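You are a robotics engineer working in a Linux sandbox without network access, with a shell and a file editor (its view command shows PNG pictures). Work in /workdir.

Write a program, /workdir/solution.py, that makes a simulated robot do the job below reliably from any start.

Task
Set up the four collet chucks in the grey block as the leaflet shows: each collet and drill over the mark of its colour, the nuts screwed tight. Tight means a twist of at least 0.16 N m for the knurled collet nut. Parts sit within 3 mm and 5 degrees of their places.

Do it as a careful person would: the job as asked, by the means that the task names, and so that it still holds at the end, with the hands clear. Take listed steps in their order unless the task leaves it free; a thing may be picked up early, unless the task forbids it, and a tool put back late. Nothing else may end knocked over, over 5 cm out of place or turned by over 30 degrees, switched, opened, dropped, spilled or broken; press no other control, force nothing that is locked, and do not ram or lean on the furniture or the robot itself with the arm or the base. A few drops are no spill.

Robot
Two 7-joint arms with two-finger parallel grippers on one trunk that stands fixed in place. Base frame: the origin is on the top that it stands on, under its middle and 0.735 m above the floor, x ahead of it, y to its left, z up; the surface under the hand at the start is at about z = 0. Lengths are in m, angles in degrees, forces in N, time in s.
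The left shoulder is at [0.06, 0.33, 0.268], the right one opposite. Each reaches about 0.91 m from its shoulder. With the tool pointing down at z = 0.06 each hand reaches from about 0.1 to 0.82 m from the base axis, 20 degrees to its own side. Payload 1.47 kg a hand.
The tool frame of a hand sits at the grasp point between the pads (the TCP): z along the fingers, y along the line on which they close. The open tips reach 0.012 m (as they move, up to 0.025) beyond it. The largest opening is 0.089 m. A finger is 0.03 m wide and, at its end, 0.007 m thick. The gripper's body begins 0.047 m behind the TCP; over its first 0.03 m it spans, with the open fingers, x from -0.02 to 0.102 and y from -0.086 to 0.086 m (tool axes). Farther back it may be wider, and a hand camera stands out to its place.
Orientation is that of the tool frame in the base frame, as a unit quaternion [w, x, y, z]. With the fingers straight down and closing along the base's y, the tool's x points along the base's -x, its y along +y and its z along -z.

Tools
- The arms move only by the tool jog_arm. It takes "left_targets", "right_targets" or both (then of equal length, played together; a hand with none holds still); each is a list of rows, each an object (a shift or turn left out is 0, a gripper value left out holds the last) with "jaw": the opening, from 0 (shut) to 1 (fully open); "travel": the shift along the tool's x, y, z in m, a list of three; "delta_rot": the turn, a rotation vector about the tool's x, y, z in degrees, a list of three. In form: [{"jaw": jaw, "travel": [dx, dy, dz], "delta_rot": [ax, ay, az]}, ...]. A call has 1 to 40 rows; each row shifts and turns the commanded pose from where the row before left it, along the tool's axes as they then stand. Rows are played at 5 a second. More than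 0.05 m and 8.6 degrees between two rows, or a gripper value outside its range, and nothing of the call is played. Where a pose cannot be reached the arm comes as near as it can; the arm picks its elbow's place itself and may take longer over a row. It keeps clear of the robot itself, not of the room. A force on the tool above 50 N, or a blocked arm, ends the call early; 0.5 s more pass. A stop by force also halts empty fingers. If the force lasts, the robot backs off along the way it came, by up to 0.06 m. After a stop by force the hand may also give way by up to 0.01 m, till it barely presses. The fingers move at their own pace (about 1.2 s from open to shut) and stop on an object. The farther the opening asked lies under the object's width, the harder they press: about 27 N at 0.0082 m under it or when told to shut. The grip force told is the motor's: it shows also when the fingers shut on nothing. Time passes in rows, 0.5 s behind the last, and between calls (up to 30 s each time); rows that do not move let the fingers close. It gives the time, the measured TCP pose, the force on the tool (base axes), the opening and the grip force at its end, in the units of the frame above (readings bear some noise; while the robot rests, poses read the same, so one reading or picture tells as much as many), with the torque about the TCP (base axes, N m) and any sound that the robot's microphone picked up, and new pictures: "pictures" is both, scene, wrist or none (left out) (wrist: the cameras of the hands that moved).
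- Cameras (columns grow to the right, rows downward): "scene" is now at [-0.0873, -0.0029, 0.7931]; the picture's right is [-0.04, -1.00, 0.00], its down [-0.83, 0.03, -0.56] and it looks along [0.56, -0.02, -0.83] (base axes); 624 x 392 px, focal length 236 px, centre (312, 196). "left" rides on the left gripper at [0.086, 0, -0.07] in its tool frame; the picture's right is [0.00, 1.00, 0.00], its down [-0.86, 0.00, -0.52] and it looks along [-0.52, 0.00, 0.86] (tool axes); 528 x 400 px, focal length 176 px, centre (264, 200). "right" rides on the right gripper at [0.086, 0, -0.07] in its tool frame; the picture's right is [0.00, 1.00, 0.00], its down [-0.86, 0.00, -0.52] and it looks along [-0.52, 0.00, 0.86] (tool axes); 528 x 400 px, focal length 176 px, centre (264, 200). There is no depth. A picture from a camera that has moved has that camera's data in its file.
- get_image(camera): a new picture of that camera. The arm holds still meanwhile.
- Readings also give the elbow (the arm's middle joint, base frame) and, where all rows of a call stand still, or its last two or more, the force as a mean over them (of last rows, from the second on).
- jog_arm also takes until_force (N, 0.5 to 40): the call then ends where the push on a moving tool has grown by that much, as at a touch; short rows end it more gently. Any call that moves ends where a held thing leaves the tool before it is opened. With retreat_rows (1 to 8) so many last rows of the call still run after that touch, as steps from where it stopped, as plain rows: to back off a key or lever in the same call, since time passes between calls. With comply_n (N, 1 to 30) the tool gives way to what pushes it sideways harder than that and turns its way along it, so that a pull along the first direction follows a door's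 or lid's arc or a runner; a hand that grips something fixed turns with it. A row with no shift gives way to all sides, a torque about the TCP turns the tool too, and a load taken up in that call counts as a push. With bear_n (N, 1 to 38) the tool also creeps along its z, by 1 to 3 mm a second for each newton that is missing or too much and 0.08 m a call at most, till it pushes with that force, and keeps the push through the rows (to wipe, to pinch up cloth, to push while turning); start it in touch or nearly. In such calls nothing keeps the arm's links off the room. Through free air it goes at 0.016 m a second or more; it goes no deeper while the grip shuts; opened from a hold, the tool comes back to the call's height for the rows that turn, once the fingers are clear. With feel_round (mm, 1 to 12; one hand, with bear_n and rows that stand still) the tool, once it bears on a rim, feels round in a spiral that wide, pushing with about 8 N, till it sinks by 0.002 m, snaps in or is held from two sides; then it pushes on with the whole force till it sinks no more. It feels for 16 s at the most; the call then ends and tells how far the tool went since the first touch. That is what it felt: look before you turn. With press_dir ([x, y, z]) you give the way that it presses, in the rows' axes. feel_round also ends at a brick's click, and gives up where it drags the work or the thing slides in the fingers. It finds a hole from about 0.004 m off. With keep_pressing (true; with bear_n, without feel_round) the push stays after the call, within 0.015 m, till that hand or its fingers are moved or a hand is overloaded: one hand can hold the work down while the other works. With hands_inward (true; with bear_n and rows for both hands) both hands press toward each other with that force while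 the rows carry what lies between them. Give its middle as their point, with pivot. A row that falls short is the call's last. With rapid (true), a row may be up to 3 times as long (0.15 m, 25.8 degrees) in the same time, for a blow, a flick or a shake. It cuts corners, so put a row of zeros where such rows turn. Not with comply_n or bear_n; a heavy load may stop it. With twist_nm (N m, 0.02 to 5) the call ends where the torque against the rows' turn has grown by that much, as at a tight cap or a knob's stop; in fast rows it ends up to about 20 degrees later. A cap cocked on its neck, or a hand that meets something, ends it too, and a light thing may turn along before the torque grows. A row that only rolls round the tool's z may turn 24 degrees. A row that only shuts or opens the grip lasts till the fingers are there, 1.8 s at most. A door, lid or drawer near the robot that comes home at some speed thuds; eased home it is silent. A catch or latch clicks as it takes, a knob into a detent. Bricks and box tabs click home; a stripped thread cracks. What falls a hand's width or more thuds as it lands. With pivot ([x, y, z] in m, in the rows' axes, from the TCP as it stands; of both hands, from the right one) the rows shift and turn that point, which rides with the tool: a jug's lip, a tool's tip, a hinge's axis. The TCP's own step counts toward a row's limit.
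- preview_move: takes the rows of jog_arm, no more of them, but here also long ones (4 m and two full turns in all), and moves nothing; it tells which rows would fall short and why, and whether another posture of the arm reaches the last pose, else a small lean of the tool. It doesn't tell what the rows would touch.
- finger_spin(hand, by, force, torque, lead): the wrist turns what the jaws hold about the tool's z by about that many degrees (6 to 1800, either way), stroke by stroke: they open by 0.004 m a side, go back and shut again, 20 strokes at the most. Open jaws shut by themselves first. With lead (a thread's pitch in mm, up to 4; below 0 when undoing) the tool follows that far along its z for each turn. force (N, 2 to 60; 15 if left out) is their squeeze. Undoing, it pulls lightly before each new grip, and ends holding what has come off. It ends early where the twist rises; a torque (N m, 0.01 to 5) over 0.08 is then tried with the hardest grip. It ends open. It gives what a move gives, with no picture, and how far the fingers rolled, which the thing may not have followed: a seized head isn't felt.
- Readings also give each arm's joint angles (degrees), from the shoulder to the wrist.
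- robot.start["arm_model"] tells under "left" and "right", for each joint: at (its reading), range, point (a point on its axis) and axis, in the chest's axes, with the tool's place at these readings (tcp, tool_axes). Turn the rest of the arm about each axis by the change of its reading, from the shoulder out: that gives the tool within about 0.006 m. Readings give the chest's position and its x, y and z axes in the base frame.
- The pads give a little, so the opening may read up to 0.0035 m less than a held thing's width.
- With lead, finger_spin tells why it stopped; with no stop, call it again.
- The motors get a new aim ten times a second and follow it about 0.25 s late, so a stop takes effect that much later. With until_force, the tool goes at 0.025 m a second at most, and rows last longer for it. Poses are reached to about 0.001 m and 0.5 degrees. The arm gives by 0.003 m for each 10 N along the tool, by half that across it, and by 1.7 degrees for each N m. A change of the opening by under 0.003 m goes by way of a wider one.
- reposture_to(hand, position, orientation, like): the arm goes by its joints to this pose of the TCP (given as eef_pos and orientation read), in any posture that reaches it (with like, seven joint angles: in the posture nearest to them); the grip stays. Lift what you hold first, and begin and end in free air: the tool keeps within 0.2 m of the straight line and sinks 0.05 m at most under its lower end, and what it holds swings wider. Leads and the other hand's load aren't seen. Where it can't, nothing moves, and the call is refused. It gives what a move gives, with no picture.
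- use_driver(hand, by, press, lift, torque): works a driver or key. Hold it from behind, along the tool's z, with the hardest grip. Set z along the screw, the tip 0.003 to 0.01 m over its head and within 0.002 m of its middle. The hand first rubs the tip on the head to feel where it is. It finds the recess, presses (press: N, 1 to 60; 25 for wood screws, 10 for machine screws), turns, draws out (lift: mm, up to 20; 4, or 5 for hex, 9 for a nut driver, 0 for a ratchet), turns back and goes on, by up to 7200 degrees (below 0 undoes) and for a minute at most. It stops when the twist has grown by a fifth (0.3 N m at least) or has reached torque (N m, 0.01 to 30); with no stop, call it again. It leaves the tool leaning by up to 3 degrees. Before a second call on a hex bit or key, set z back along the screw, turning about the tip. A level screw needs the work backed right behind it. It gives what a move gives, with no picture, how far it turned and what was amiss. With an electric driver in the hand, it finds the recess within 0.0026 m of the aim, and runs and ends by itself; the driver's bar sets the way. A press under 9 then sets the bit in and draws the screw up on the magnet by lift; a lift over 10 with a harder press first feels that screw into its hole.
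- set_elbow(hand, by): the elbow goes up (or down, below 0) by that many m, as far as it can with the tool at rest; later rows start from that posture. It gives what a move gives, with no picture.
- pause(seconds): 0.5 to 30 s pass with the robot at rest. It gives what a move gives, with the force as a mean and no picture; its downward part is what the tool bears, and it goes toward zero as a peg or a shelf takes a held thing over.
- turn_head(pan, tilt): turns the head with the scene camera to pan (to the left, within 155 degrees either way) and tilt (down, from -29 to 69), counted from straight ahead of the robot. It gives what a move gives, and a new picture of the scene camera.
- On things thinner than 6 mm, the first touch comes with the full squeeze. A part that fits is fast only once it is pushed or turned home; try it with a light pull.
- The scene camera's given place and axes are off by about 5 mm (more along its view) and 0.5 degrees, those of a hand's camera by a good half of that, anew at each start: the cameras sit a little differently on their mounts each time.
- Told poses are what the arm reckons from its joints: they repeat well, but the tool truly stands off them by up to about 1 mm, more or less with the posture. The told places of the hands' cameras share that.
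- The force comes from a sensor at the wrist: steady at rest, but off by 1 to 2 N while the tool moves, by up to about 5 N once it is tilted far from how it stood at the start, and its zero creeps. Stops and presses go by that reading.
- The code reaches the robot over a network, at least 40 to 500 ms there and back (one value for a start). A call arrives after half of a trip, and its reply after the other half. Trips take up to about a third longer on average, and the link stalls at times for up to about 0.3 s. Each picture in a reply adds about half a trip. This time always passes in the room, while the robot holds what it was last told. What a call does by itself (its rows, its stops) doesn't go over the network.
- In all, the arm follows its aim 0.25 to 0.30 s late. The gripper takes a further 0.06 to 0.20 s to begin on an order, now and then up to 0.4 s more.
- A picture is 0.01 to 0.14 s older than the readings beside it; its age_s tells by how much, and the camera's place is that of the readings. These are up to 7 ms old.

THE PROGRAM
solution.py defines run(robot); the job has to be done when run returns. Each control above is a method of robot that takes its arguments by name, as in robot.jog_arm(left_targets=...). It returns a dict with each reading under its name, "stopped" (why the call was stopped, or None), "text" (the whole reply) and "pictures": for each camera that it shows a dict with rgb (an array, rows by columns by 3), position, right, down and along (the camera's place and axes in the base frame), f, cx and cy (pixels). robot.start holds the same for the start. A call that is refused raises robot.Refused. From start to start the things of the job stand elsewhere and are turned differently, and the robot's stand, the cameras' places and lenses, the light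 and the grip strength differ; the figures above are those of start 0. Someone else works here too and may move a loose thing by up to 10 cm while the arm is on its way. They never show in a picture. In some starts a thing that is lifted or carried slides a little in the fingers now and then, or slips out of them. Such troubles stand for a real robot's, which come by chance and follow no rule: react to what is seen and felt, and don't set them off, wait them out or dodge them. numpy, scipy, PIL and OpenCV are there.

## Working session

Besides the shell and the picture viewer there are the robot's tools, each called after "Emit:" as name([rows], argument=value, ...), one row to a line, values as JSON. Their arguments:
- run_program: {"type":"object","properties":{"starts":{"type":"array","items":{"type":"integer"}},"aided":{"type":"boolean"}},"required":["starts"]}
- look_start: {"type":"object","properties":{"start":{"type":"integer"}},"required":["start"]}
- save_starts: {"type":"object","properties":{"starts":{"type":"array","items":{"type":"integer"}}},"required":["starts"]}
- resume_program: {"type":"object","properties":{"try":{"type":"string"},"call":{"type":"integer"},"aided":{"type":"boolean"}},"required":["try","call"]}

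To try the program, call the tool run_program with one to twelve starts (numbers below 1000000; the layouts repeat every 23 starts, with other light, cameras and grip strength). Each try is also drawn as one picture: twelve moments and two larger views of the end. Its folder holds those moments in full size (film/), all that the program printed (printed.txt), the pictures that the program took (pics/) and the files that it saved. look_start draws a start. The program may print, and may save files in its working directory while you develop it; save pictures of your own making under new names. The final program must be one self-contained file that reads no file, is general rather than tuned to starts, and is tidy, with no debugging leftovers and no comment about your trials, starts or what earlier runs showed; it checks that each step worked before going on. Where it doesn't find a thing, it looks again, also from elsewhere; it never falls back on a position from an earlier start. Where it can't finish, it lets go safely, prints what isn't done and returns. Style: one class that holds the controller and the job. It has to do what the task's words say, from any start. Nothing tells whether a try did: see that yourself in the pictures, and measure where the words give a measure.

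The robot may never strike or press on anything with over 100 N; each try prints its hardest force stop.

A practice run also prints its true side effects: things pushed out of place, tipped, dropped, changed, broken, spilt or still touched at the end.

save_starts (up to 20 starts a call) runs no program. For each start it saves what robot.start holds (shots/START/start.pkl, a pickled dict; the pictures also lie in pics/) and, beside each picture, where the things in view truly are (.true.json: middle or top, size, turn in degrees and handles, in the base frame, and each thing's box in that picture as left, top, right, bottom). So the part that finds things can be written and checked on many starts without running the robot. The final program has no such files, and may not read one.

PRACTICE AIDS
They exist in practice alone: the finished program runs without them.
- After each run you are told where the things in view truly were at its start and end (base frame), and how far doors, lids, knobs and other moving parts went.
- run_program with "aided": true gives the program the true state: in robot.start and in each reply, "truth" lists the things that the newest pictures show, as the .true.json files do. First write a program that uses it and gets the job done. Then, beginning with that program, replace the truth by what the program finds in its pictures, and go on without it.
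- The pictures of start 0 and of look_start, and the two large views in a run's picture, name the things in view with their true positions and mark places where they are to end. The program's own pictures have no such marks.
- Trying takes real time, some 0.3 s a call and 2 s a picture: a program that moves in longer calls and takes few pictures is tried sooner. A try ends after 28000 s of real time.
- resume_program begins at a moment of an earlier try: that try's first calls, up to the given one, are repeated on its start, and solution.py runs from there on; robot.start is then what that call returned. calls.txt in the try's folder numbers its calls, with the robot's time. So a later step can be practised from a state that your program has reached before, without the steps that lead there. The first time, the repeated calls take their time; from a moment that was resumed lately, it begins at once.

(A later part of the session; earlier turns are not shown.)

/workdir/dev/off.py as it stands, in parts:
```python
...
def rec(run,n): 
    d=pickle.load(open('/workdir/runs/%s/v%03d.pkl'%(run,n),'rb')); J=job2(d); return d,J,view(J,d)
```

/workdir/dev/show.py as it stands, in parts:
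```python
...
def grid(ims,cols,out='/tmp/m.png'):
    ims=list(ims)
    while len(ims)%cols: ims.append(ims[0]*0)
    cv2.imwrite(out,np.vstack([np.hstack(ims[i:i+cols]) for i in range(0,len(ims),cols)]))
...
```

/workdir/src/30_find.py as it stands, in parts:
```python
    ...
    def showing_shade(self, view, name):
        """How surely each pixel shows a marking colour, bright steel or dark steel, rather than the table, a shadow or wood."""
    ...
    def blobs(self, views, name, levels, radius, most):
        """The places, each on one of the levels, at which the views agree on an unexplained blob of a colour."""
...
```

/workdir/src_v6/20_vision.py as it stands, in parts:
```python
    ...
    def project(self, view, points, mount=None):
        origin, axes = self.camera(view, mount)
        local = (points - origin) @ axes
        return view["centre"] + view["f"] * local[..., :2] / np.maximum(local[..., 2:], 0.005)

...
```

```bash
cd /workdir && tail -c +29001 src/40_job.py; echo ------; cat dev/wrap.py; echo -----; cat dev/off.py; echo -----; cat dev/m_notight.py; echo ----; cat dev/m_drop.py; echo ----; cat dev/snaps.py; cat dev/lg.sh; cat dev/ed.py; ls runs | tail -30
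```

```text
------


import pickle, traceback, time
CN={'six':'red','eight':'yellow','ten':'green','twelve':'blue'}
def fmt(x): return np.round(x,2).tolist() if isinstance(x,(np.ndarray,float,np.floating)) else x
class Spy:
    def __init__(s,robot): s.r=robot; s.start=robot.start; s.Refused=robot.Refused; s.n=0; s.job=None; s.truth=robot.start.get('truth',[])
    def __getattr__(s,name):
        def call(**k):
            s.n+=1; r=getattr(s.r,name)(**k)
            if r.get('truth') and name=='get_image': s.truth=r['truth']
            if name!='get_image':
                for l in r['text'].split('\n'):
                    if l and not l.startswith(('left_','right_','chest','head','time_s','left joints allow','right joints allow','stops so','hardest')) and 'as was asked' not in l and 'amount asked' not in l: s.job.note('   >',name,l[:160])
                for h in SIDE:
                    if s.job and s.job.arm_room(h,r[h+'_joint angles'])<0.008: s.job.note('   NEAR LEAFLET',h,s.job.arm_room(h,r[h+'_joint angles'])*1000)
                if r['right_elbow'][1]<-0.42: s.job.note('   ELBOW',r['right_elbow'],r['right_joint angles'])
            return r
        return call
class Dev(ChuckSetter):
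    count=0
    def note(self,*a):
        if a[0]=='blobs' and not a[2]: return
        if a[0]=='locate':
            f=max(a[2],key=lambda f:(self.convincing(f),f['share'])); a=(traceback.extract_stack(limit=3)[0].name.replace('<genexpr>','sight'),f['kind'],f['colour'],((f['foot']-a[1]['foot'])*1000).round(1),f['share'],f['count'],f['paint'],*self.err(f))
        print('%4d %6.1f'%(self.robot.n,self.state['time_s']),*map(fmt,a),file=open('log.txt','a'))
    def err(self,p):
        L={'chuck':.086,'collet':.035,'nut':.023}.get(p['kind']) or DRILL_LENGTH[p['colour']]; c=along_part(p,L/2)
        T=[t for t in self.robot.truth if t['name'].split()[-1]==p['kind'] and CN.get(t['name'].split()[0])==p['colour']]
        if not T: return ()
        t=min(T,key=lambda t:np.linalg.norm(t['centre']-c)); return 'err',((c-t['centre'])*1000).round(1),'tilt',t['tilt'],'yaw',t['yaw']
    def look(self,hand):
        r=self.robot.get_image(camera=hand); self.count+=1
        st=traceback.extract_stack(limit=2)[0].name
        pickle.dump(dict(hand=hand,tag=st,call=self.robot.n,pic=dict(r['pictures'][hand]),truth=r.get('truth',[]),state={k:v for k,v in self.state.items() if k not in('pictures','truth','text')},mount=self.mount[hand],block=self.block,self=self.snap()),open('v%03d.pkl'%self.count,'wb'))
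        return self.view_of(hand,r['pictures'][hand])
    def snap(self): return {k:v for k,v in self.__dict__.items() if k not in('robot','state','mishaps')}
    def mark(self,name):
        self.note('==',name,'v%03d'%self.count); pickle.dump(self.snap(),open('s%04d.pkl'%self.robot.n,'wb'))
    def take_stock(self,views,fallen):
        t=time.process_time(); super().take_stock(views,fallen); self.note('stock',time.process_time()-t,self.missing(),[(p['kind'],p['colour'],(p['foot']*1000).round().tolist(),p['axes'][:,2].round(2).tolist()) for p in self.parts if not upright(p) or (p['foot'][2]>0.01 and not p['station'])])
    def bring(self,kind,colour):
        self.mark('bring %s %s'%(kind,colour)); super().bring(kind,colour)
    def pick(self,hand,part):
        ChuckSetter.pick(self,hand,part); self.note("picked",part['kind'],hand,(raised(self.pose[hand],-.04)*[1000,1000,1000,1,1]).round(),'slant',self.slant(hand),self.gap(hand)*1000,self.state[hand+'_joint angles'])
    def put_down(self,hand,pose):
        self.note('put down',(pose*[1000,1000,1000,1,1]).round()); super().put_down(hand,pose)
    def tighten(self,colour):
        self.mark('tighten '+colour); super().tighten(colour); self.note('true',*self.err(dict(self.placed('nut',colour),foot=self.placed('nut',colour)['foot']*[1,1,0]+[0,0,TIGHT_SEAT])))
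    def recover(self):
        self.note('TROUBLE',traceback.format_exc().strip().split('\n')[-1][:150],[f.name for f in traceback.extract_tb(__import__('sys').exc_info()[2])]); super().recover(); self.mark('recovered')
def make(robot,cls=None):
    spy=Spy(robot); job=(cls or Dev)(spy); spy.job=job; return job
def _drag(self,part):
    r=ChuckSetter.drag(self,part); self.note('dragged',r,part['kind'],(eye_catcher(part)*1000).round(),[(self.pose[h]*[1000,1000,1000,1,1]).round().tolist() for h in SIDE]); return r
Dev.drag=_drag
def slid(J,slides):
    pick=J.pick
    def p(hand,part):
        s=slides.pop(part['colour'],0)*0.001 if upright(part) else 0
        GRIP_HEIGHT['drill']=0.055+s
        try: pick(hand,part)
        finally: GRIP_HEIGHT['drill']=0.055
        g=part['grip']; g['foot']=g['foot']+s*g['axes'][:,2]; J.note('SLID',s*1000)
    Dev.pick=staticmethod(p); J.attempts.clear(); J.set_all('drill')
-----
"""offline helpers"""
import pickle,glob,sys,time,os
sys.path.insert(0,'/workdir/dev')
exec(''.join(open(f).read() for f in sorted(glob.glob('/workdir/src/*.py'))))
from show import grid
np.set_printoptions(precision=2,suppress=True,linewidth=200)
CN={'six':'red','eight':'yellow','ten':'green','twelve':'blue'}
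def job(d):
    J=ChuckSetter.__new__(ChuckSetter); J.state=d['state']; J.mount={h:d['mount'] for h in SIDE}; J.held={h:None for h in SIDE}; J.order=COLOURS; J.parts=[]; J.boxes={}; J.block=None; J.leaflet=None
    if d['block'] is not None: J.set_block(d['block'])
    return J
def view(J,d): J.state=d['state']; return J.view_of(d['hand'],d['pic'])
def tparts(d):
    o=[]
    for t in d['truth']:
        k=t['name'].split()[-1]
        if k in('chuck','collet','drill','nut'): o.append(dict(kind=k,colour=CN.get(t['name'].split()[0]),foot=np.array(t['centre'])-[0,0,t['size'][2]/2+0.0005*(k in('collet','nut') and t['centre'][2]<.03)],axes=about('z',t['yaw']),identity=object(),tilt=t['tilt'],centre=np.array(t['centre']),yaw=t['yaw']))
    return o
def tboxes(J,d):
    for t in d['truth']:
        if t['name'].split()[-1] in('board','block'): J.boxes[t['name']]=(np.array(t['centre'][:2]),t['yaw'],np.array(t['size'][:2])/2,t['foot_top_z'][1])
def recs(pat,tags=None):
    for f in sorted(glob.glob(f'/workdir/runs/{pat}/v*.pkl')):
        d=pickle.load(open(f,'rb')); d['file']=f[14:]
        if tags is None or d['tag'] in tags: yield d
def draw(J,v,parts,half=50,scale=4,at=None):
    c=J.project(v,parts[0]['foot']+parts[0]['axes']@pieces(parts[0]['kind'],parts[0]['colour'])[0][2].mean(0) if at is None else at).round().astype(int)
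    M=np.float32([[scale,0,scale*(half-c[0])],[0,scale,scale*(half-c[1])]])
    im=cv2.warpAffine(np.clip(v['rgb'][...,::-1]*1.2,0,255).astype(np.uint8),M,(2*half*scale,)*2,flags=cv2.INTER_CUBIC)
    for p in parts:
        a,n,ch=J.outline(v,pieces(p['kind'],p['colour']),p['foot'],p['axes']); px=J.project(v,p['foot']+a@p['axes'].T)
        for q in px: cv2.circle(im,tuple(((q-c+half)*scale).round().astype(int).tolist()),1,(255,0,255),-1)
    return im
def job2(d):
    J=ChuckSetter.__new__(ChuckSetter); J.__dict__.update(d['self']); J.state=d['state']
    if 'boxes' in d['self']: J.fixtures={k:(*b[:3],0,b[3]) for k,b in J.boxes.items()}
    return J
def rec(run,n): 
    d=pickle.load(open('/workdir/runs/%s/v%03d.pkl'%(run,n),'rb')); J=job2(d); return d,J,view(J,d)
-----
Dev.tighten_all=lambda self:None
def run(robot):
    make(robot).run()
----
import io,contextlib
class Drop(Dev):
    fuse=None
    def pick(self,hand,part):
        if not hasattr(self,'rng'): self.rng=np.random.default_rng(SEED+int(abs(sum(self.robot.start['left_joint angles'])*100+self.robot.start['pictures']['left']['f']*1000))); self.done=set()
        self.fuse=None
        if upright(part) and part['kind']==self.task[0] and self.task not in self.done:
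            self.done.add(self.task)
            if self.rng.random()<CHANCE[part['kind']] and sum(self.missing().values())+sum(not upright(p) for p in self.parts)<2: self.fuse=int(self.rng.integers(3,28))
        super().pick(hand,part)
    def bring(self,kind,colour):
        self.task=(kind,colour); super().bring(kind,colour)
    def jog(self,hand,rows,**o):
        if self.fuse and self.held[hand] and not o and 'travel' in rows[0]:
            if self.fuse<=len(rows):
                k=self.fuse; self.fuse=None; p=self.held[hand]
                rows=[dict(r) for r in rows[:k+1]]; rows[max(k-2,0)]['jaw']=(width_of(p)+0.003)/FULL_GAP
                super().jog(hand,rows); self.set_gap(hand,0)
                self.robot.pause(seconds=1.5); self.robot.get_image(camera='scene')
                T=[t for t in self.robot.truth if t['name'].split()[-1]==p['kind'] and CN.get(t['name'].split()[0])==p['colour']]
                self.note('DROP',p['kind'],p['colour'],self.measured_pose(hand)[:3]*1000,[(t['centre'],t['tilt']) for t in T if p['colour'] or t['tilt']>3])
                return 'stopped: the held thing left the tool; the commanded pose is now the measured one'
            self.fuse-=len(rows)
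        return super().jog(hand,rows,**o)
    def tighten_all(self): pass
def run(robot):
    j=make(robot,Drop)
    with contextlib.redirect_stdout(io.StringIO()) as o: j.run()
    print([l for l in o.getvalue().split('\n') if l.startswith('Stopped')],[(k,c) for k in KINDS for c in COLOURS if not j.placed(k,c)])
SEED=1; CHANCE=dict(chuck=.4,collet=.5,drill=.5,nut=1)
----
"""usage: snaps.py main.py run:call:code ..."""
import sys
print('SNAPS={')
for a in sys.argv[1:]:
    run,n,code=a.split(':',2); n=int(n)
    t=[float(l.split()[1]) for l in open('/workdir/runs/%s/calls.txt'%run) if l.split()[0]==str(n)][0]
    print('%r:(%r,%r),'%(t,open('/workdir/runs/%s/s%04d.pkl'%(run,n),'rb').read(),code))
print('''}
def run(robot):
    blob,code=SNAPS[min(SNAPS,key=lambda t:abs(t-robot.start['time_s']))]
    J=make(robot); d=pickle.loads(blob); J.__dict__.update(d)
    def until(kind,colour,n=5):
        for i in range(n):
            if J.placed(kind,colour): break
            try:
                if i or not J.loose(kind,colour): J.search(kind,colour)
                J.bring(kind,colour)
            except J.mishaps as e:
                print(e); J.recover()
        print('placed',bool(J.placed(kind,colour)))
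    exec(code)
''')
#!/bin/bash
# run from to
awk -v a=$2 -v b=$3 '$1>=a && $1<=b' /workdir/runs/$1/log.txt | grep -v -E "blobs" | sed -e "s/\['set_all.*//" -e 's/RuntimeError: //' -e 's/; the commanded.*//' | awk '{ if ($3=="sight") {buf[n++]=$0; next} if ($3=="spot"||$3=="stock") n=0; for(i=0;i<n;i++) print buf[i]; n=0; print }' | cut -c1-${4:-170}
def sub(f,*pairs):
    f='/workdir/'+f; s=open(f).read()
    for a,b in pairs:
        assert s.count(a)==1,(f,a,s.count(a))
        s=s.replace(a,b)
    open(f,'w').write(s)
def method(f,name,new):
    import re
    f='/workdir/'+f; s=open(f).read()
    a=s.index('    def %s('%name); m=re.search(r'\n\n    (def |@|# ---)',s[a:]); b=a+m.start()+1 if m else len(s)
    open(f,'w').write(s[:a]+new.lstrip('\n')+s[b:] if new else s[:a]+s[b+1:])
030_start1015
030_start1016
030_start1017
030_start1018
030_start1019
030_start1020
030_start1021
030_start1022
030_start1023
031_start1015
031_start1016
031_start1018
031_start1020
031_start1021
032_start1015
032_start1016
032_start1018
032_start1020
033_start1015
034_start1018
035_start1015
036_start1016
037_start1018
038_start1016
039_start1012
039_start1013
039_start1015
039_start1017
039_start1018
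039_start1021
```

```bash
cd /workdir && dev/lg.sh 039_start1013 60 420 220 | grep -v "^ *[0-9]* *[0-9.]* sight" | head -120
```

```text
  64   89.8 spot chuck None [(0.84, 146), (0.83, 144), (0.8, 127), (0.8, 127), (0.77, 150), (0.76, 149)]
  64   89.8 spot nut None [(0.87, 67), (0.85, 67), (0.78, 61), (0.77, 58), (0.39, 5), (0.3, 14)]
  64   89.8 spot collet red [(0.92, 55), (0.22, 12)]
  64   89.8 spot collet yellow [(0.98, 57), (0.26, 13)]
  64   89.8 spot collet green [(0.89, 53), (0.24, 12)]
  64   89.8 spot collet blue [(0.79, 46), (0.31, 16)]
  64   89.8 spot drill red [(0.67, 39)]
  64   89.8 spot drill yellow [(0.72, 45), (0.49, 30), (0.36, 28), (0.27, 26)]
  64   89.8 spot drill green [(0.69, 47)]
  64   89.8 spot drill blue [(0.77, 47)]
  64   89.8 stock 14.45 {('chuck', None): 1} []
  64   89.8 == bring chuck blue v023
  73  119.1 picked chuck right [473.0, -166.0, 65.0, 160.0, 0.0] slant -0.06 30.7 [20.9, 2.9, 0.7, 131.0, 0.0, 46.1, 41.6]
  76  125.4 held chuck [-0.14, 0.79, 0.01, 0.73, -0.0, 0.36] 0.97
  78  132.5 lowered chuck blue [0.0, 0.0] 0 6.08 [0.3, 1.0, -2.7]
  80  135.1 == bring chuck green v026
  88  148.0 picked chuck right [540.0, -210.0, 65.0, 180.0, 0.0] slant 0.22 30.7 [14.0, 11.4, 0.2, 120.0, -0.4, 48.4, 14.2]
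  91  153.8 held chuck [-0.3, 0.71, -0.0, 0.48, 0.0, 0.22] 0.86
  93  160.9 lowered chuck green [0.0, 0.0] 0 6.21 [-0.5, 0.0, -2.5]
  95  163.6 == bring chuck yellow v029
 103  175.2 picked chuck right [426.0, -236.0, 65.0, 220.0, 0.0] slant 0.15 7.9 [14.2, -8.9, 0.1, 144.2, -0.1, 44.6, -25.6]
 104  175.2    > jog_arm stopped in row 1 (right hand): the held thing left the tool
 104  176.2 TROUBLE stopped in row 1 (right hand): the held thing left the tool
 106  179.2 == recovered v031
 116  190.4 spot chuck None [(0.39, 46), (0.36, 56), (0.35, 57), (0.34, 68), (0.34, 42), (0.29, 25)]
 116  190.4 stock 28.99 {('chuck', None): 2} []
 120  224.9 leaflet 11.329999923706055
 130  239.5 spot chuck None [(0.84, 145), (0.81, 149), (0.8, 148), (0.8, 138), (0.51, 87), (0.5, 84)]
 130  239.5 stock 45.18 {('chuck', None): 1} []
 130  239.5 == bring chuck yellow v039
 139  283.1 picked chuck right [427.0, -236.0, 65.0, 220.0, 0.0] slant 0.02 31.2 [14.4, -9.0, 0.0, 144.3, 0.1, 44.7, -25.5]
 142  289.8 held chuck [-0.23, 0.33, -0.01, -0.24, 0.0, -0.17] 0.91
 144  296.9 lowered chuck yellow [0.0, 0.0] 0 5.96 [0.1, 0.3, -2.5]
 156  310.1 spot chuck None [(0.42, 52), (0.4, 48), (0.37, 72), (0.37, 55), (0.36, 54), (0.36, 48)]
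 156  310.1 stock 28.64 {('chuck', None): 1} []
 160  343.6 leaflet 11.279999732971191
 170  357.6 spot chuck None [(0.42, 51), (0.38, 56), (0.38, 28), (0.37, 55), (0.32, 64), (0.32, 40)]
 170  357.6 stock 26.67 {('chuck', None): 1} []
 178  391.9 spot chuck None [(0.42, 51), (0.38, 47), (0.37, 56), (0.37, 55), (0.33, 65), (0.31, 62)]
 178  391.9 stock 25.07 {('chuck', None): 1} []
 191  437.0 spot chuck None [(0.42, 51), (0.41, 50), (0.38, 47), (0.38, 44), (0.37, 56), (0.37, 55)]
 191  437.0 stock 33.87 {('chuck', None): 1} []
 199  475.8 spot chuck None [(0.42, 51), (0.38, 47), (0.37, 56), (0.37, 55), (0.35, 82), (0.35, 53)]
 199  475.8 stock 36.59 {('chuck', None): 1} []
 207  515.7 spot chuck None [(0.42, 51), (0.4, 71), (0.38, 47), (0.37, 56), (0.37, 55), (0.35, 82)]
 207  515.7 stock 42.98 {('chuck', None): 1} []
 207  515.7 TROUBLE it was not found 
 208  547.2 == recovered v066
 221  561.9 spot chuck None [(0.42, 64), (0.4, 49), (0.35, 43), (0.3, 48), (0.27, 24), (0.26, 49)]
 221  561.9 stock 27.28 {('chuck', None): 1} []
 225  594.3 leaflet 11.289999961853027
 235  608.9 spot chuck None [(0.41, 69), (0.38, 46), (0.38, 28), (0.35, 53), (0.34, 67), (0.32, 64)]
 235  608.9 stock 26.45 {('chuck', None): 1} []
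 243  645.2 spot chuck None [(0.43, 63), (0.4, 48), (0.32, 64), (0.32, 39), (0.31, 62), (0.3, 64)]
 243  645.2 stock 27.2 {('chuck', None): 1} []
 256  693.1 spot chuck None [(0.43, 63), (0.42, 50), (0.4, 49), (0.4, 48), (0.32, 64), (0.32, 39)]
 256  693.1 stock 35.19 {('chuck', None): 1} []
 264  731.9 spot chuck None [(0.43, 63), (0.4, 48), (0.33, 47), (0.32, 64), (0.32, 44), (0.32, 39)]
 264  731.9 stock 37.95 {('chuck', None): 1} []
 272  770.6 spot chuck None [(0.43, 63), (0.4, 48), (0.33, 47), (0.32, 64), (0.32, 44), (0.32, 39)]
 272  770.6 stock 30.87 {('chuck', None): 1} []
 272  770.6 TROUBLE it was not found 
 273  802.8 == recovered v090
 273  802.8 == bring collet yellow v090
 283  818.5 picked collet left [470.0, 410.0, 18.0, 170.0, 0.0] slant -0.12 25.2 [-12.6, 4.2, 1.5, 138.8, -0.2, 37.2, -20.9]
 286  825.7 held collet [-0.25, 0.2, 0.01, 0.0, -0.0, -0.06] 0.9
 288  830.7 lowered collet yellow [0.0, 0.0] 0 74.98 [0.5, -0.9, -0.2]
 291  833.1 in_seat collet yellow [-0.0, -0.0, -0.3] 0.99 66.0 0.79 err [-0.2, 0.3, -0.6] tilt 0 yaw 105.0
 291  833.1 == bring collet green v094
 296  843.1 TROUBLE it is no longer where it was seen 
 297  845.8 == recovered v095
 307  855.7 spot chuck None [(0.48, 39), (0.42, 36), (0.38, 33), (0.36, 41), (0.35, 37), (0.35, 33)]
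 307  855.7 spot collet green [(0.95, 56)]
 307  855.7 stock 20.11 {} [('chuck', None, [473.0, 125.0, 93.0], [-0.85, -0.02, -0.53])]
 307  855.7 == bring collet green v099
 318  892.8 picked collet left [571.0, 366.0, 18.0, 170.0, 0.0] slant 0.02 25.7 [-5.9, 19.1, 1.8, 118.0, -0.6, 42.9, -13.7]
 322  901.1 held collet [-0.32, -0.46, 0.0, 0.0, 0.0, -0.06] 0.84
 324  906.1 lowered collet green [0.0, 0.0] 0 75.14 [0.0, -0.8, -0.4]
 327  908.5 in_seat collet green [0.1, -0.0, -0.4] 0.97 68.0 0.76 err [-0.0, 0.4, -0.7] tilt 0 yaw 153.0
 327  908.5 == bring collet blue v103
 337  924.4 picked collet left [370.0, 208.0, 18.0, 290.0, 0.0] slant 0.09 25.7 [20.0, -10.5, 1.6, 155.4, 0.5, 35.3, 131.1]
 341  934.2 wider [0.54, 0.27, 0.01, 0.0, -0.0, -0.24] 0.65
 341  934.2 held collet [0.64, 0.19, 0.0, 0.0, 0.0, -0.21] 0.64
 343  939.6 lowered collet blue [0.0, 0.0] 0 74.45 [0.0, -0.4, -0.3]
 346  942.3 in_seat collet blue [0.0, 0.0, 1.5] 0.68 50.0 0.66 err [0.1, -0.7, 1.2] tilt 0 yaw -82.0
 346  942.3 == bring drill yellow v107
 356  957.2 picked drill left [320.0, 438.0, 60.0, 150.0, 0.0] slant 0.24 7.7 [-21.3, -29.5, -1.4, 162.6, -0.8, 46.7, -52.2]
 361  969.1 held drill [0.37, -0.0, 0.04, 0.0, -0.0, -0.32] 0.74
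 363  977.9 lowered drill yellow [0.0, 0.0] 0 70.01 [0.2, 0.1, 0.1]
 365  980.4 == bring drill green v110
 374  994.3 picked drill left [352.0, 328.0, 60.0, 150.0, 0.0] slant 0.21 9.6 [0.3, -26.8, 0.1, 160.7, 0.1, 45.9, -30.0]
 378 1003.5 held drill [0.05, -0.0, 0.02, 0.0, -0.0, -0.33] 0.72
 380 1012.2 lowered drill green [0.0, 0.0] 0 70.09 [0.0, -0.1, -0.1]
 382 1014.5 == bring drill blue v113
 390 1028.0 picked drill left [330.0, 402.0, 60.0, 150.0, 0.0] slant -0.16 11.5 [-13.8, -29.7, -1.0, 162.7, -0.9, 46.9, -44.2]
 393 1035.5 held drill [-1.17, -0.0, -0.01, 0.0, -0.0, -0.16] 0.76
 395 1044.1 lowered drill blue [0.0, 0.0] 0 71.12 [0.9, -0.2, -0.5]
 397 1046.7 == bring nut blue v116
 408 1064.2 picked nut left [533.0, 121.0, 9.0, 170.0, -27.0] slant -27.05 40.8 [21.1, 43.5, 0.2, 79.2, 5.0, 83.9, 9.5]
 410 1070.1 held nut [0.8, 0.0, -0.0, -0.0, 0.0, 0.04] 0.98
 412 1080.1 lowered nut blue [0.0, 0.0] 0 86.11 [0.9, 0.4, 0.4]
 414 1082.6 == bring nut green v119
```

```bash
cd /workdir && cat > /tmp/a.py <<'E'
exec(open('dev/off.py').read())
run='039_start1013'
for n in (18,20,22,23,33,45):
    d,J,v=rec(run,n)
    print(n,d['tag'],d['call'],d['hand'],np.round(J.pose[d['hand']],2))
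    for t in d['truth']:
        if t['name'].split()[-1] in('chuck','board','block','rack','tray'): print('   ',t['name'],t['centre'],t['tilt'],t['yaw'],t['size'])
ims=[]
for n in range(17,24):
    d,J,v=rec(run,n); ims.append(np.clip(v['rgb'][...,::-1],0,255).astype(np.uint8))
grid(ims)
E
python3 /tmp/a.py; dev/lg.sh 039_start1013 0 64 220; grep -n blobs runs/039_start1013/log.txt | head -20; cat dev/show.py
```

```text
18 calibrate 53 right [  0.41   0.04   0.13 255.     0.  ]
    collet chuck [0.493, -0.28, 0.048] 0 127.0 [0.05, 0.04, 0.086]
    collet chuck [0.539, -0.21, 0.048] 0 77.0 [0.05, 0.04, 0.086]
    collet chuck [0.426, -0.236, 0.048] 0 157.0 [0.05, 0.04, 0.086]
    collet chuck [0.472, -0.166, 0.048] 0 22.0 [0.05, 0.04, 0.086]
20 look_down 58 right [  0.51  -0.18   0.17 180.     0.  ]
    collet chuck [0.493, -0.28, 0.048] 0 127.0 [0.05, 0.04, 0.086]
    collet chuck [0.539, -0.21, 0.048] 0 77.0 [0.05, 0.04, 0.086]
    collet chuck [0.426, -0.236, 0.048] 0 157.0 [0.05, 0.04, 0.086]
    collet chuck [0.472, -0.166, 0.048] 0 22.0 [0.05, 0.04, 0.086]
22 look_down 62 right [  0.38  -0.29   0.17 180.     0.  ]
    collet chuck [0.493, -0.28, 0.048] 0 127.0 [0.05, 0.04, 0.086]
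    collet chuck [0.539, -0.21, 0.048] 0 77.0 [0.05, 0.04, 0.086]
    collet chuck [0.426, -0.236, 0.048] 0 157.0 [0.05, 0.04, 0.086]
    collet chuck [0.472, -0.166, 0.048] 0 22.0 [0.05, 0.04, 0.086]
23 look_down 64 right [  0.38  -0.18   0.17 180.     0.  ]
    collet chuck [0.493, -0.28, 0.048] 0 127.0 [0.05, 0.04, 0.086]
    collet chuck [0.539, -0.21, 0.048] 0 77.0 [0.05, 0.04, 0.086]
    collet chuck [0.426, -0.236, 0.048] 0 157.0 [0.05, 0.04, 0.086]
    collet chuck [0.472, -0.166, 0.048] 0 22.0 [0.05, 0.04, 0.086]
33 look_down 112 right [  0.35  -0.3    0.17 180.     0.  ]
    collet chuck [0.493, -0.28, 0.048] 0 127.0 [0.05, 0.04, 0.086]
    collet chuck [0.41, 0.078, 0.049] 0 90.0 [0.05, 0.04, 0.086]
    collet chuck [0.426, -0.235, 0.048] 0 150.0 [0.05, 0.04, 0.086]
    collet chuck [0.41, 0.152, 0.049] 0 91.0 [0.05, 0.04, 0.086]
45 look_down 154 right [  0.46  -0.2    0.17 180.     0.  ]
    collet chuck [0.493, -0.28, 0.048] 0 127.0 [0.05, 0.04, 0.086]
    collet chuck [0.41, 0.078, 0.049] 0 90.0 [0.05, 0.04, 0.086]
    collet chuck [0.41, 0.003, 0.049] 0 90.0 [0.05, 0.04, 0.086]
    collet chuck [0.41, 0.152, 0.049] 0 91.0 [0.05, 0.04, 0.086]
   1    0.0    ELBOW [0.007, -0.421, 0.5461] [47.3, -29.5, -25.3, 126.9, -12.4, 80.4, -153.0]
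   2    2.4    ELBOW [0.007, -0.421, 0.5461] [47.3, -29.5, -25.3, 126.9, -12.4, 80.4, -153.1]
   5   13.8 leaflet 11.430000305175781
  21   37.4 calibrated left [410.04, 39.91] 0.07 [-1.85, 0.78, 2.34] [0.21, 0.05, -0.09] 1.0 1686
  53   77.3 calibrated right [410.05, 39.9] 0.0 [1.9, -1.56, 0.03] [0.28, -0.07, -0.05] 1.0 1657
  64   89.8 spot chuck None [(0.84, 146), (0.83, 144), (0.8, 127), (0.8, 127), (0.77, 150), (0.76, 149)]
  64   89.8 spot nut None [(0.87, 67), (0.85, 67), (0.78, 61), (0.77, 58), (0.39, 5), (0.3, 14)]
  64   89.8 spot collet red [(0.92, 55), (0.22, 12)]
  64   89.8 spot collet yellow [(0.98, 57), (0.26, 13)]
  64   89.8 spot collet green [(0.89, 53), (0.24, 12)]
  64   89.8 spot collet blue [(0.79, 46), (0.31, 16)]
  64   89.8 spot drill red [(0.67, 39)]
  64   89.8 spot drill yellow [(0.72, 45), (0.49, 30), (0.36, 28), (0.27, 26)]
  64   89.8 spot drill green [(0.69, 47)]
  64   89.8 spot drill blue [(0.77, 47)]
  64   89.8 stock 14.45 {('chuck', None): 1} []
  64   89.8 == bring chuck blue v023
6:  64   89.8 blobs dark [0.24, 0.24, 0.23, 0.21, 0.21, 0.2, 0.19]
8:  64   89.8 blobs dark [0.46, 0.44, 0.43, 0.41, 0.32, 0.28, 0.28]
10:  64   89.8 blobs red [0.43, 0.04]
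12:  64   89.8 blobs yellow [0.36, 0.09]
14:  64   89.8 blobs green [0.34, 0.08]
16:  64   89.8 blobs blue [0.37, 0.06]
18:  64   89.8 blobs band of red [0.31]
20:  64   89.8 blobs band of yellow [0.4, 0.06, 0.06, 0.05]
22:  64   89.8 blobs band of green [0.33]
24:  64   89.8 blobs band of blue [0.27]
48: 116  190.4 blobs dark [0.33, 0.3, 0.25, 0.15, 0.12]
58: 130  239.5 blobs dark [0.3, 0.27, 0.27, 0.12, 0.12]
69: 156  310.1 blobs dark [0.33, 0.32, 0.15, 0.15]
79: 170  357.6 blobs dark [0.32, 0.27, 0.15, 0.13]
90: 178  391.9 blobs dark [0.33, 0.25, 0.24, 0.15]
104: 191  437.0 blobs dark [0.33, 0.29, 0.25, 0.23]
123: 199  475.8 blobs dark [0.33, 0.25, 0.23, 0.19]
142: 207  515.7 blobs dark [0.33, 0.25, 0.23, 0.19]
149: 221  561.9 blobs dark [0.33, 0.31, 0.15, 0.14]
159: 235  608.9 blobs dark [0.32, 0.27, 0.14, 0.13]
import pickle,glob,numpy as np,cv2,sys
def recs(run,tag):
    for f in sorted(glob.glob(f'runs/{run}/v*.pkl')):
        d=pickle.load(open(f,'rb'))
        if d['tag']==tag: d['file']=f; yield d
def grid(ims,cols,out='/tmp/m.png'):
    ims=list(ims)
    while len(ims)%cols: ims.append(ims[0]*0)
    cv2.imwrite(out,np.vstack([np.hstack(ims[i:i+cols]) for i in range(0,len(ims),cols)]))
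if __name__=='__main__':
    ims=[]
    for k in('chuck','collet','drill','nut'):
        for t in('hover','gripped','carried'):
            d=list(recs('014_start15',t+' '+k))[1]
            ims.append(cv2.resize(np.asarray(d['pic']['rgb'])[150:320,164:364,::-1],None,fx=2,fy=2,interpolation=cv2.INTER_CUBIC))
    grid(ims,3)Traceback (most recent call last):
  File "/tmp/a.py", line 11, in <module>
    grid(ims)
    ~~~~^^^^^
TypeError: grid() missing 1 required positional argument: 'cols'
```

View /tmp/m.png

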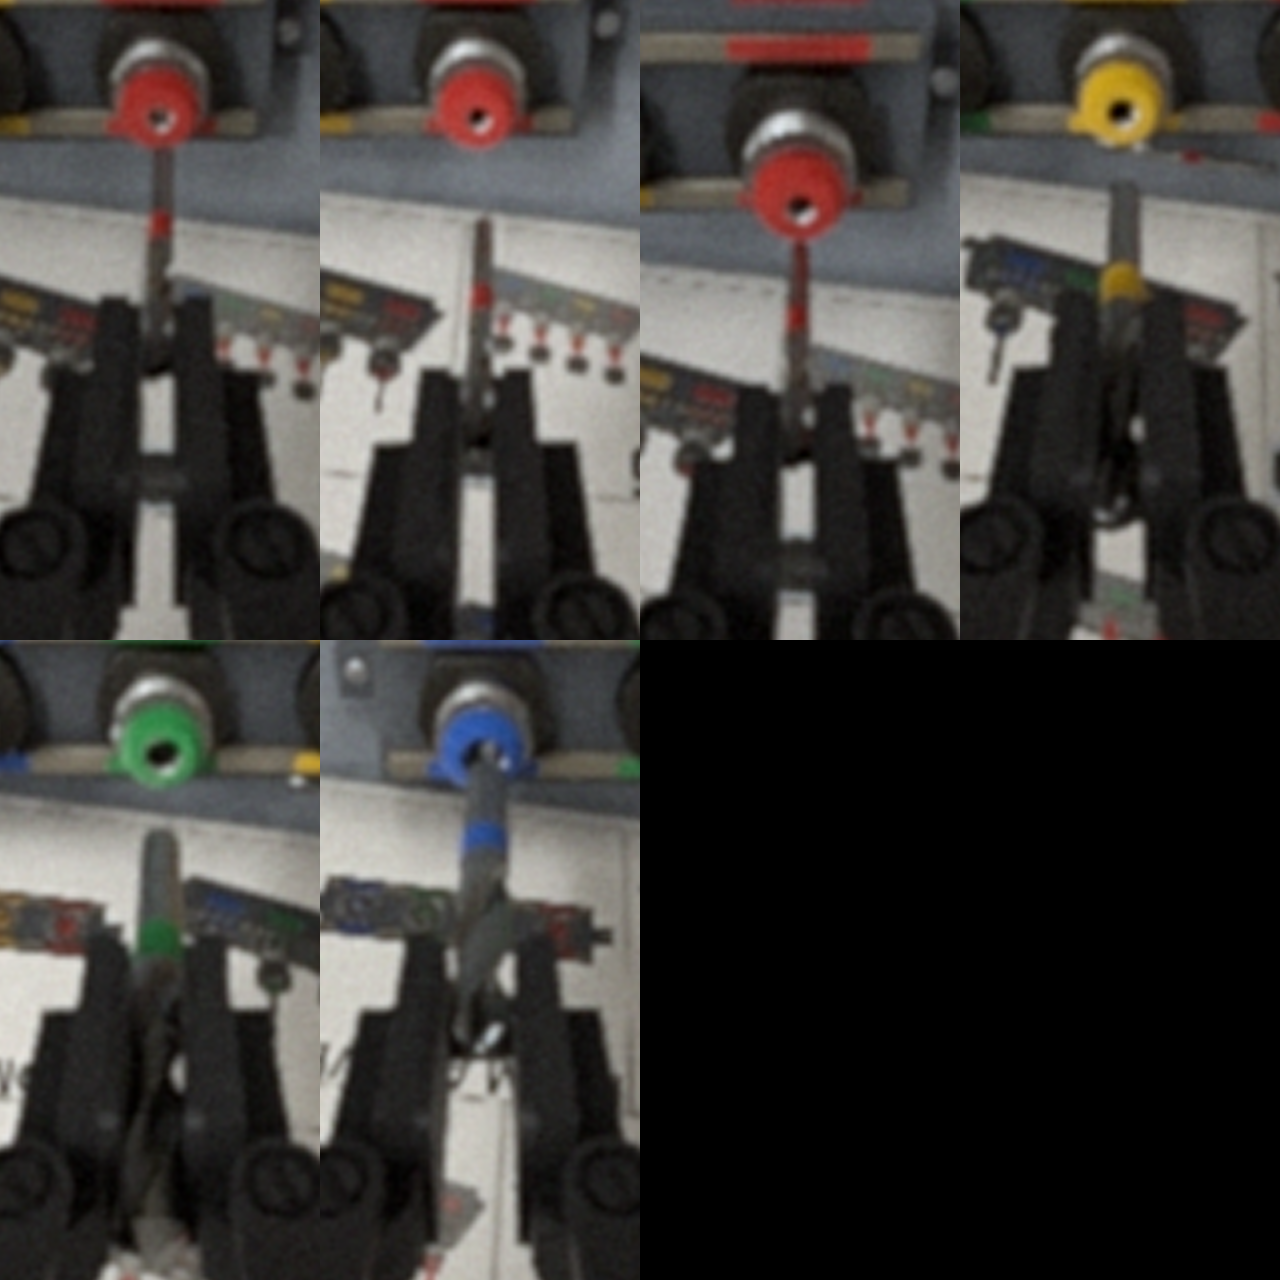

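```bash
cd /workdir && cat > /tmp/a.py <<'E'
exec(open('dev/off.py').read())
run='039_start1013'
V=[]
for n in range(1,24):
    d,J,v=rec(run,n)
    if d['tag']=='look_down': V.append(v)
J.note=lambda *a:print(*a)
b=J.blobs(V,'dark',[0.053],0.0245,12)
print(np.round(b,3))
ims=[]
for v in V[-6:]:
    im=np.clip(v['rgb'][...,::-1],0,255).astype(np.uint8).copy()
    for i,c in enumerate(b): cv2.putText(im,str(i),tuple(J.project(v,c).astype(int).tolist()),0,.5,(255,0,255),2)
    ims.append(im)
for v in V[-6:]:
    ims.append(np.dstack([np.uint8(255*J.showing_shade(v,'dark'))]*3))
grid(ims,3)
E
python3 /tmp/a.py
```

```text
blobs dark [0.24, 0.24, 0.23, 0.21, 0.21, 0.2, 0.19, 0.17, 0.13, 0.1, 0.08, 0.08]
[[ 0.54 -0.21  0.05]
 [ 0.47 -0.03  0.05]
 [ 0.47  0.04  0.05]
 [ 0.43 -0.24  0.05]
 [ 0.47 -0.18  0.05]
 [ 0.54  0.12  0.05]
 [ 0.56  0.06  0.05]
 [ 0.49 -0.29  0.05]
 [ 0.49 -0.09  0.05]
 [ 0.41 -0.14  0.05]
 [ 0.19 -0.29  0.05]
 [ 0.42  0.21  0.05]]
```

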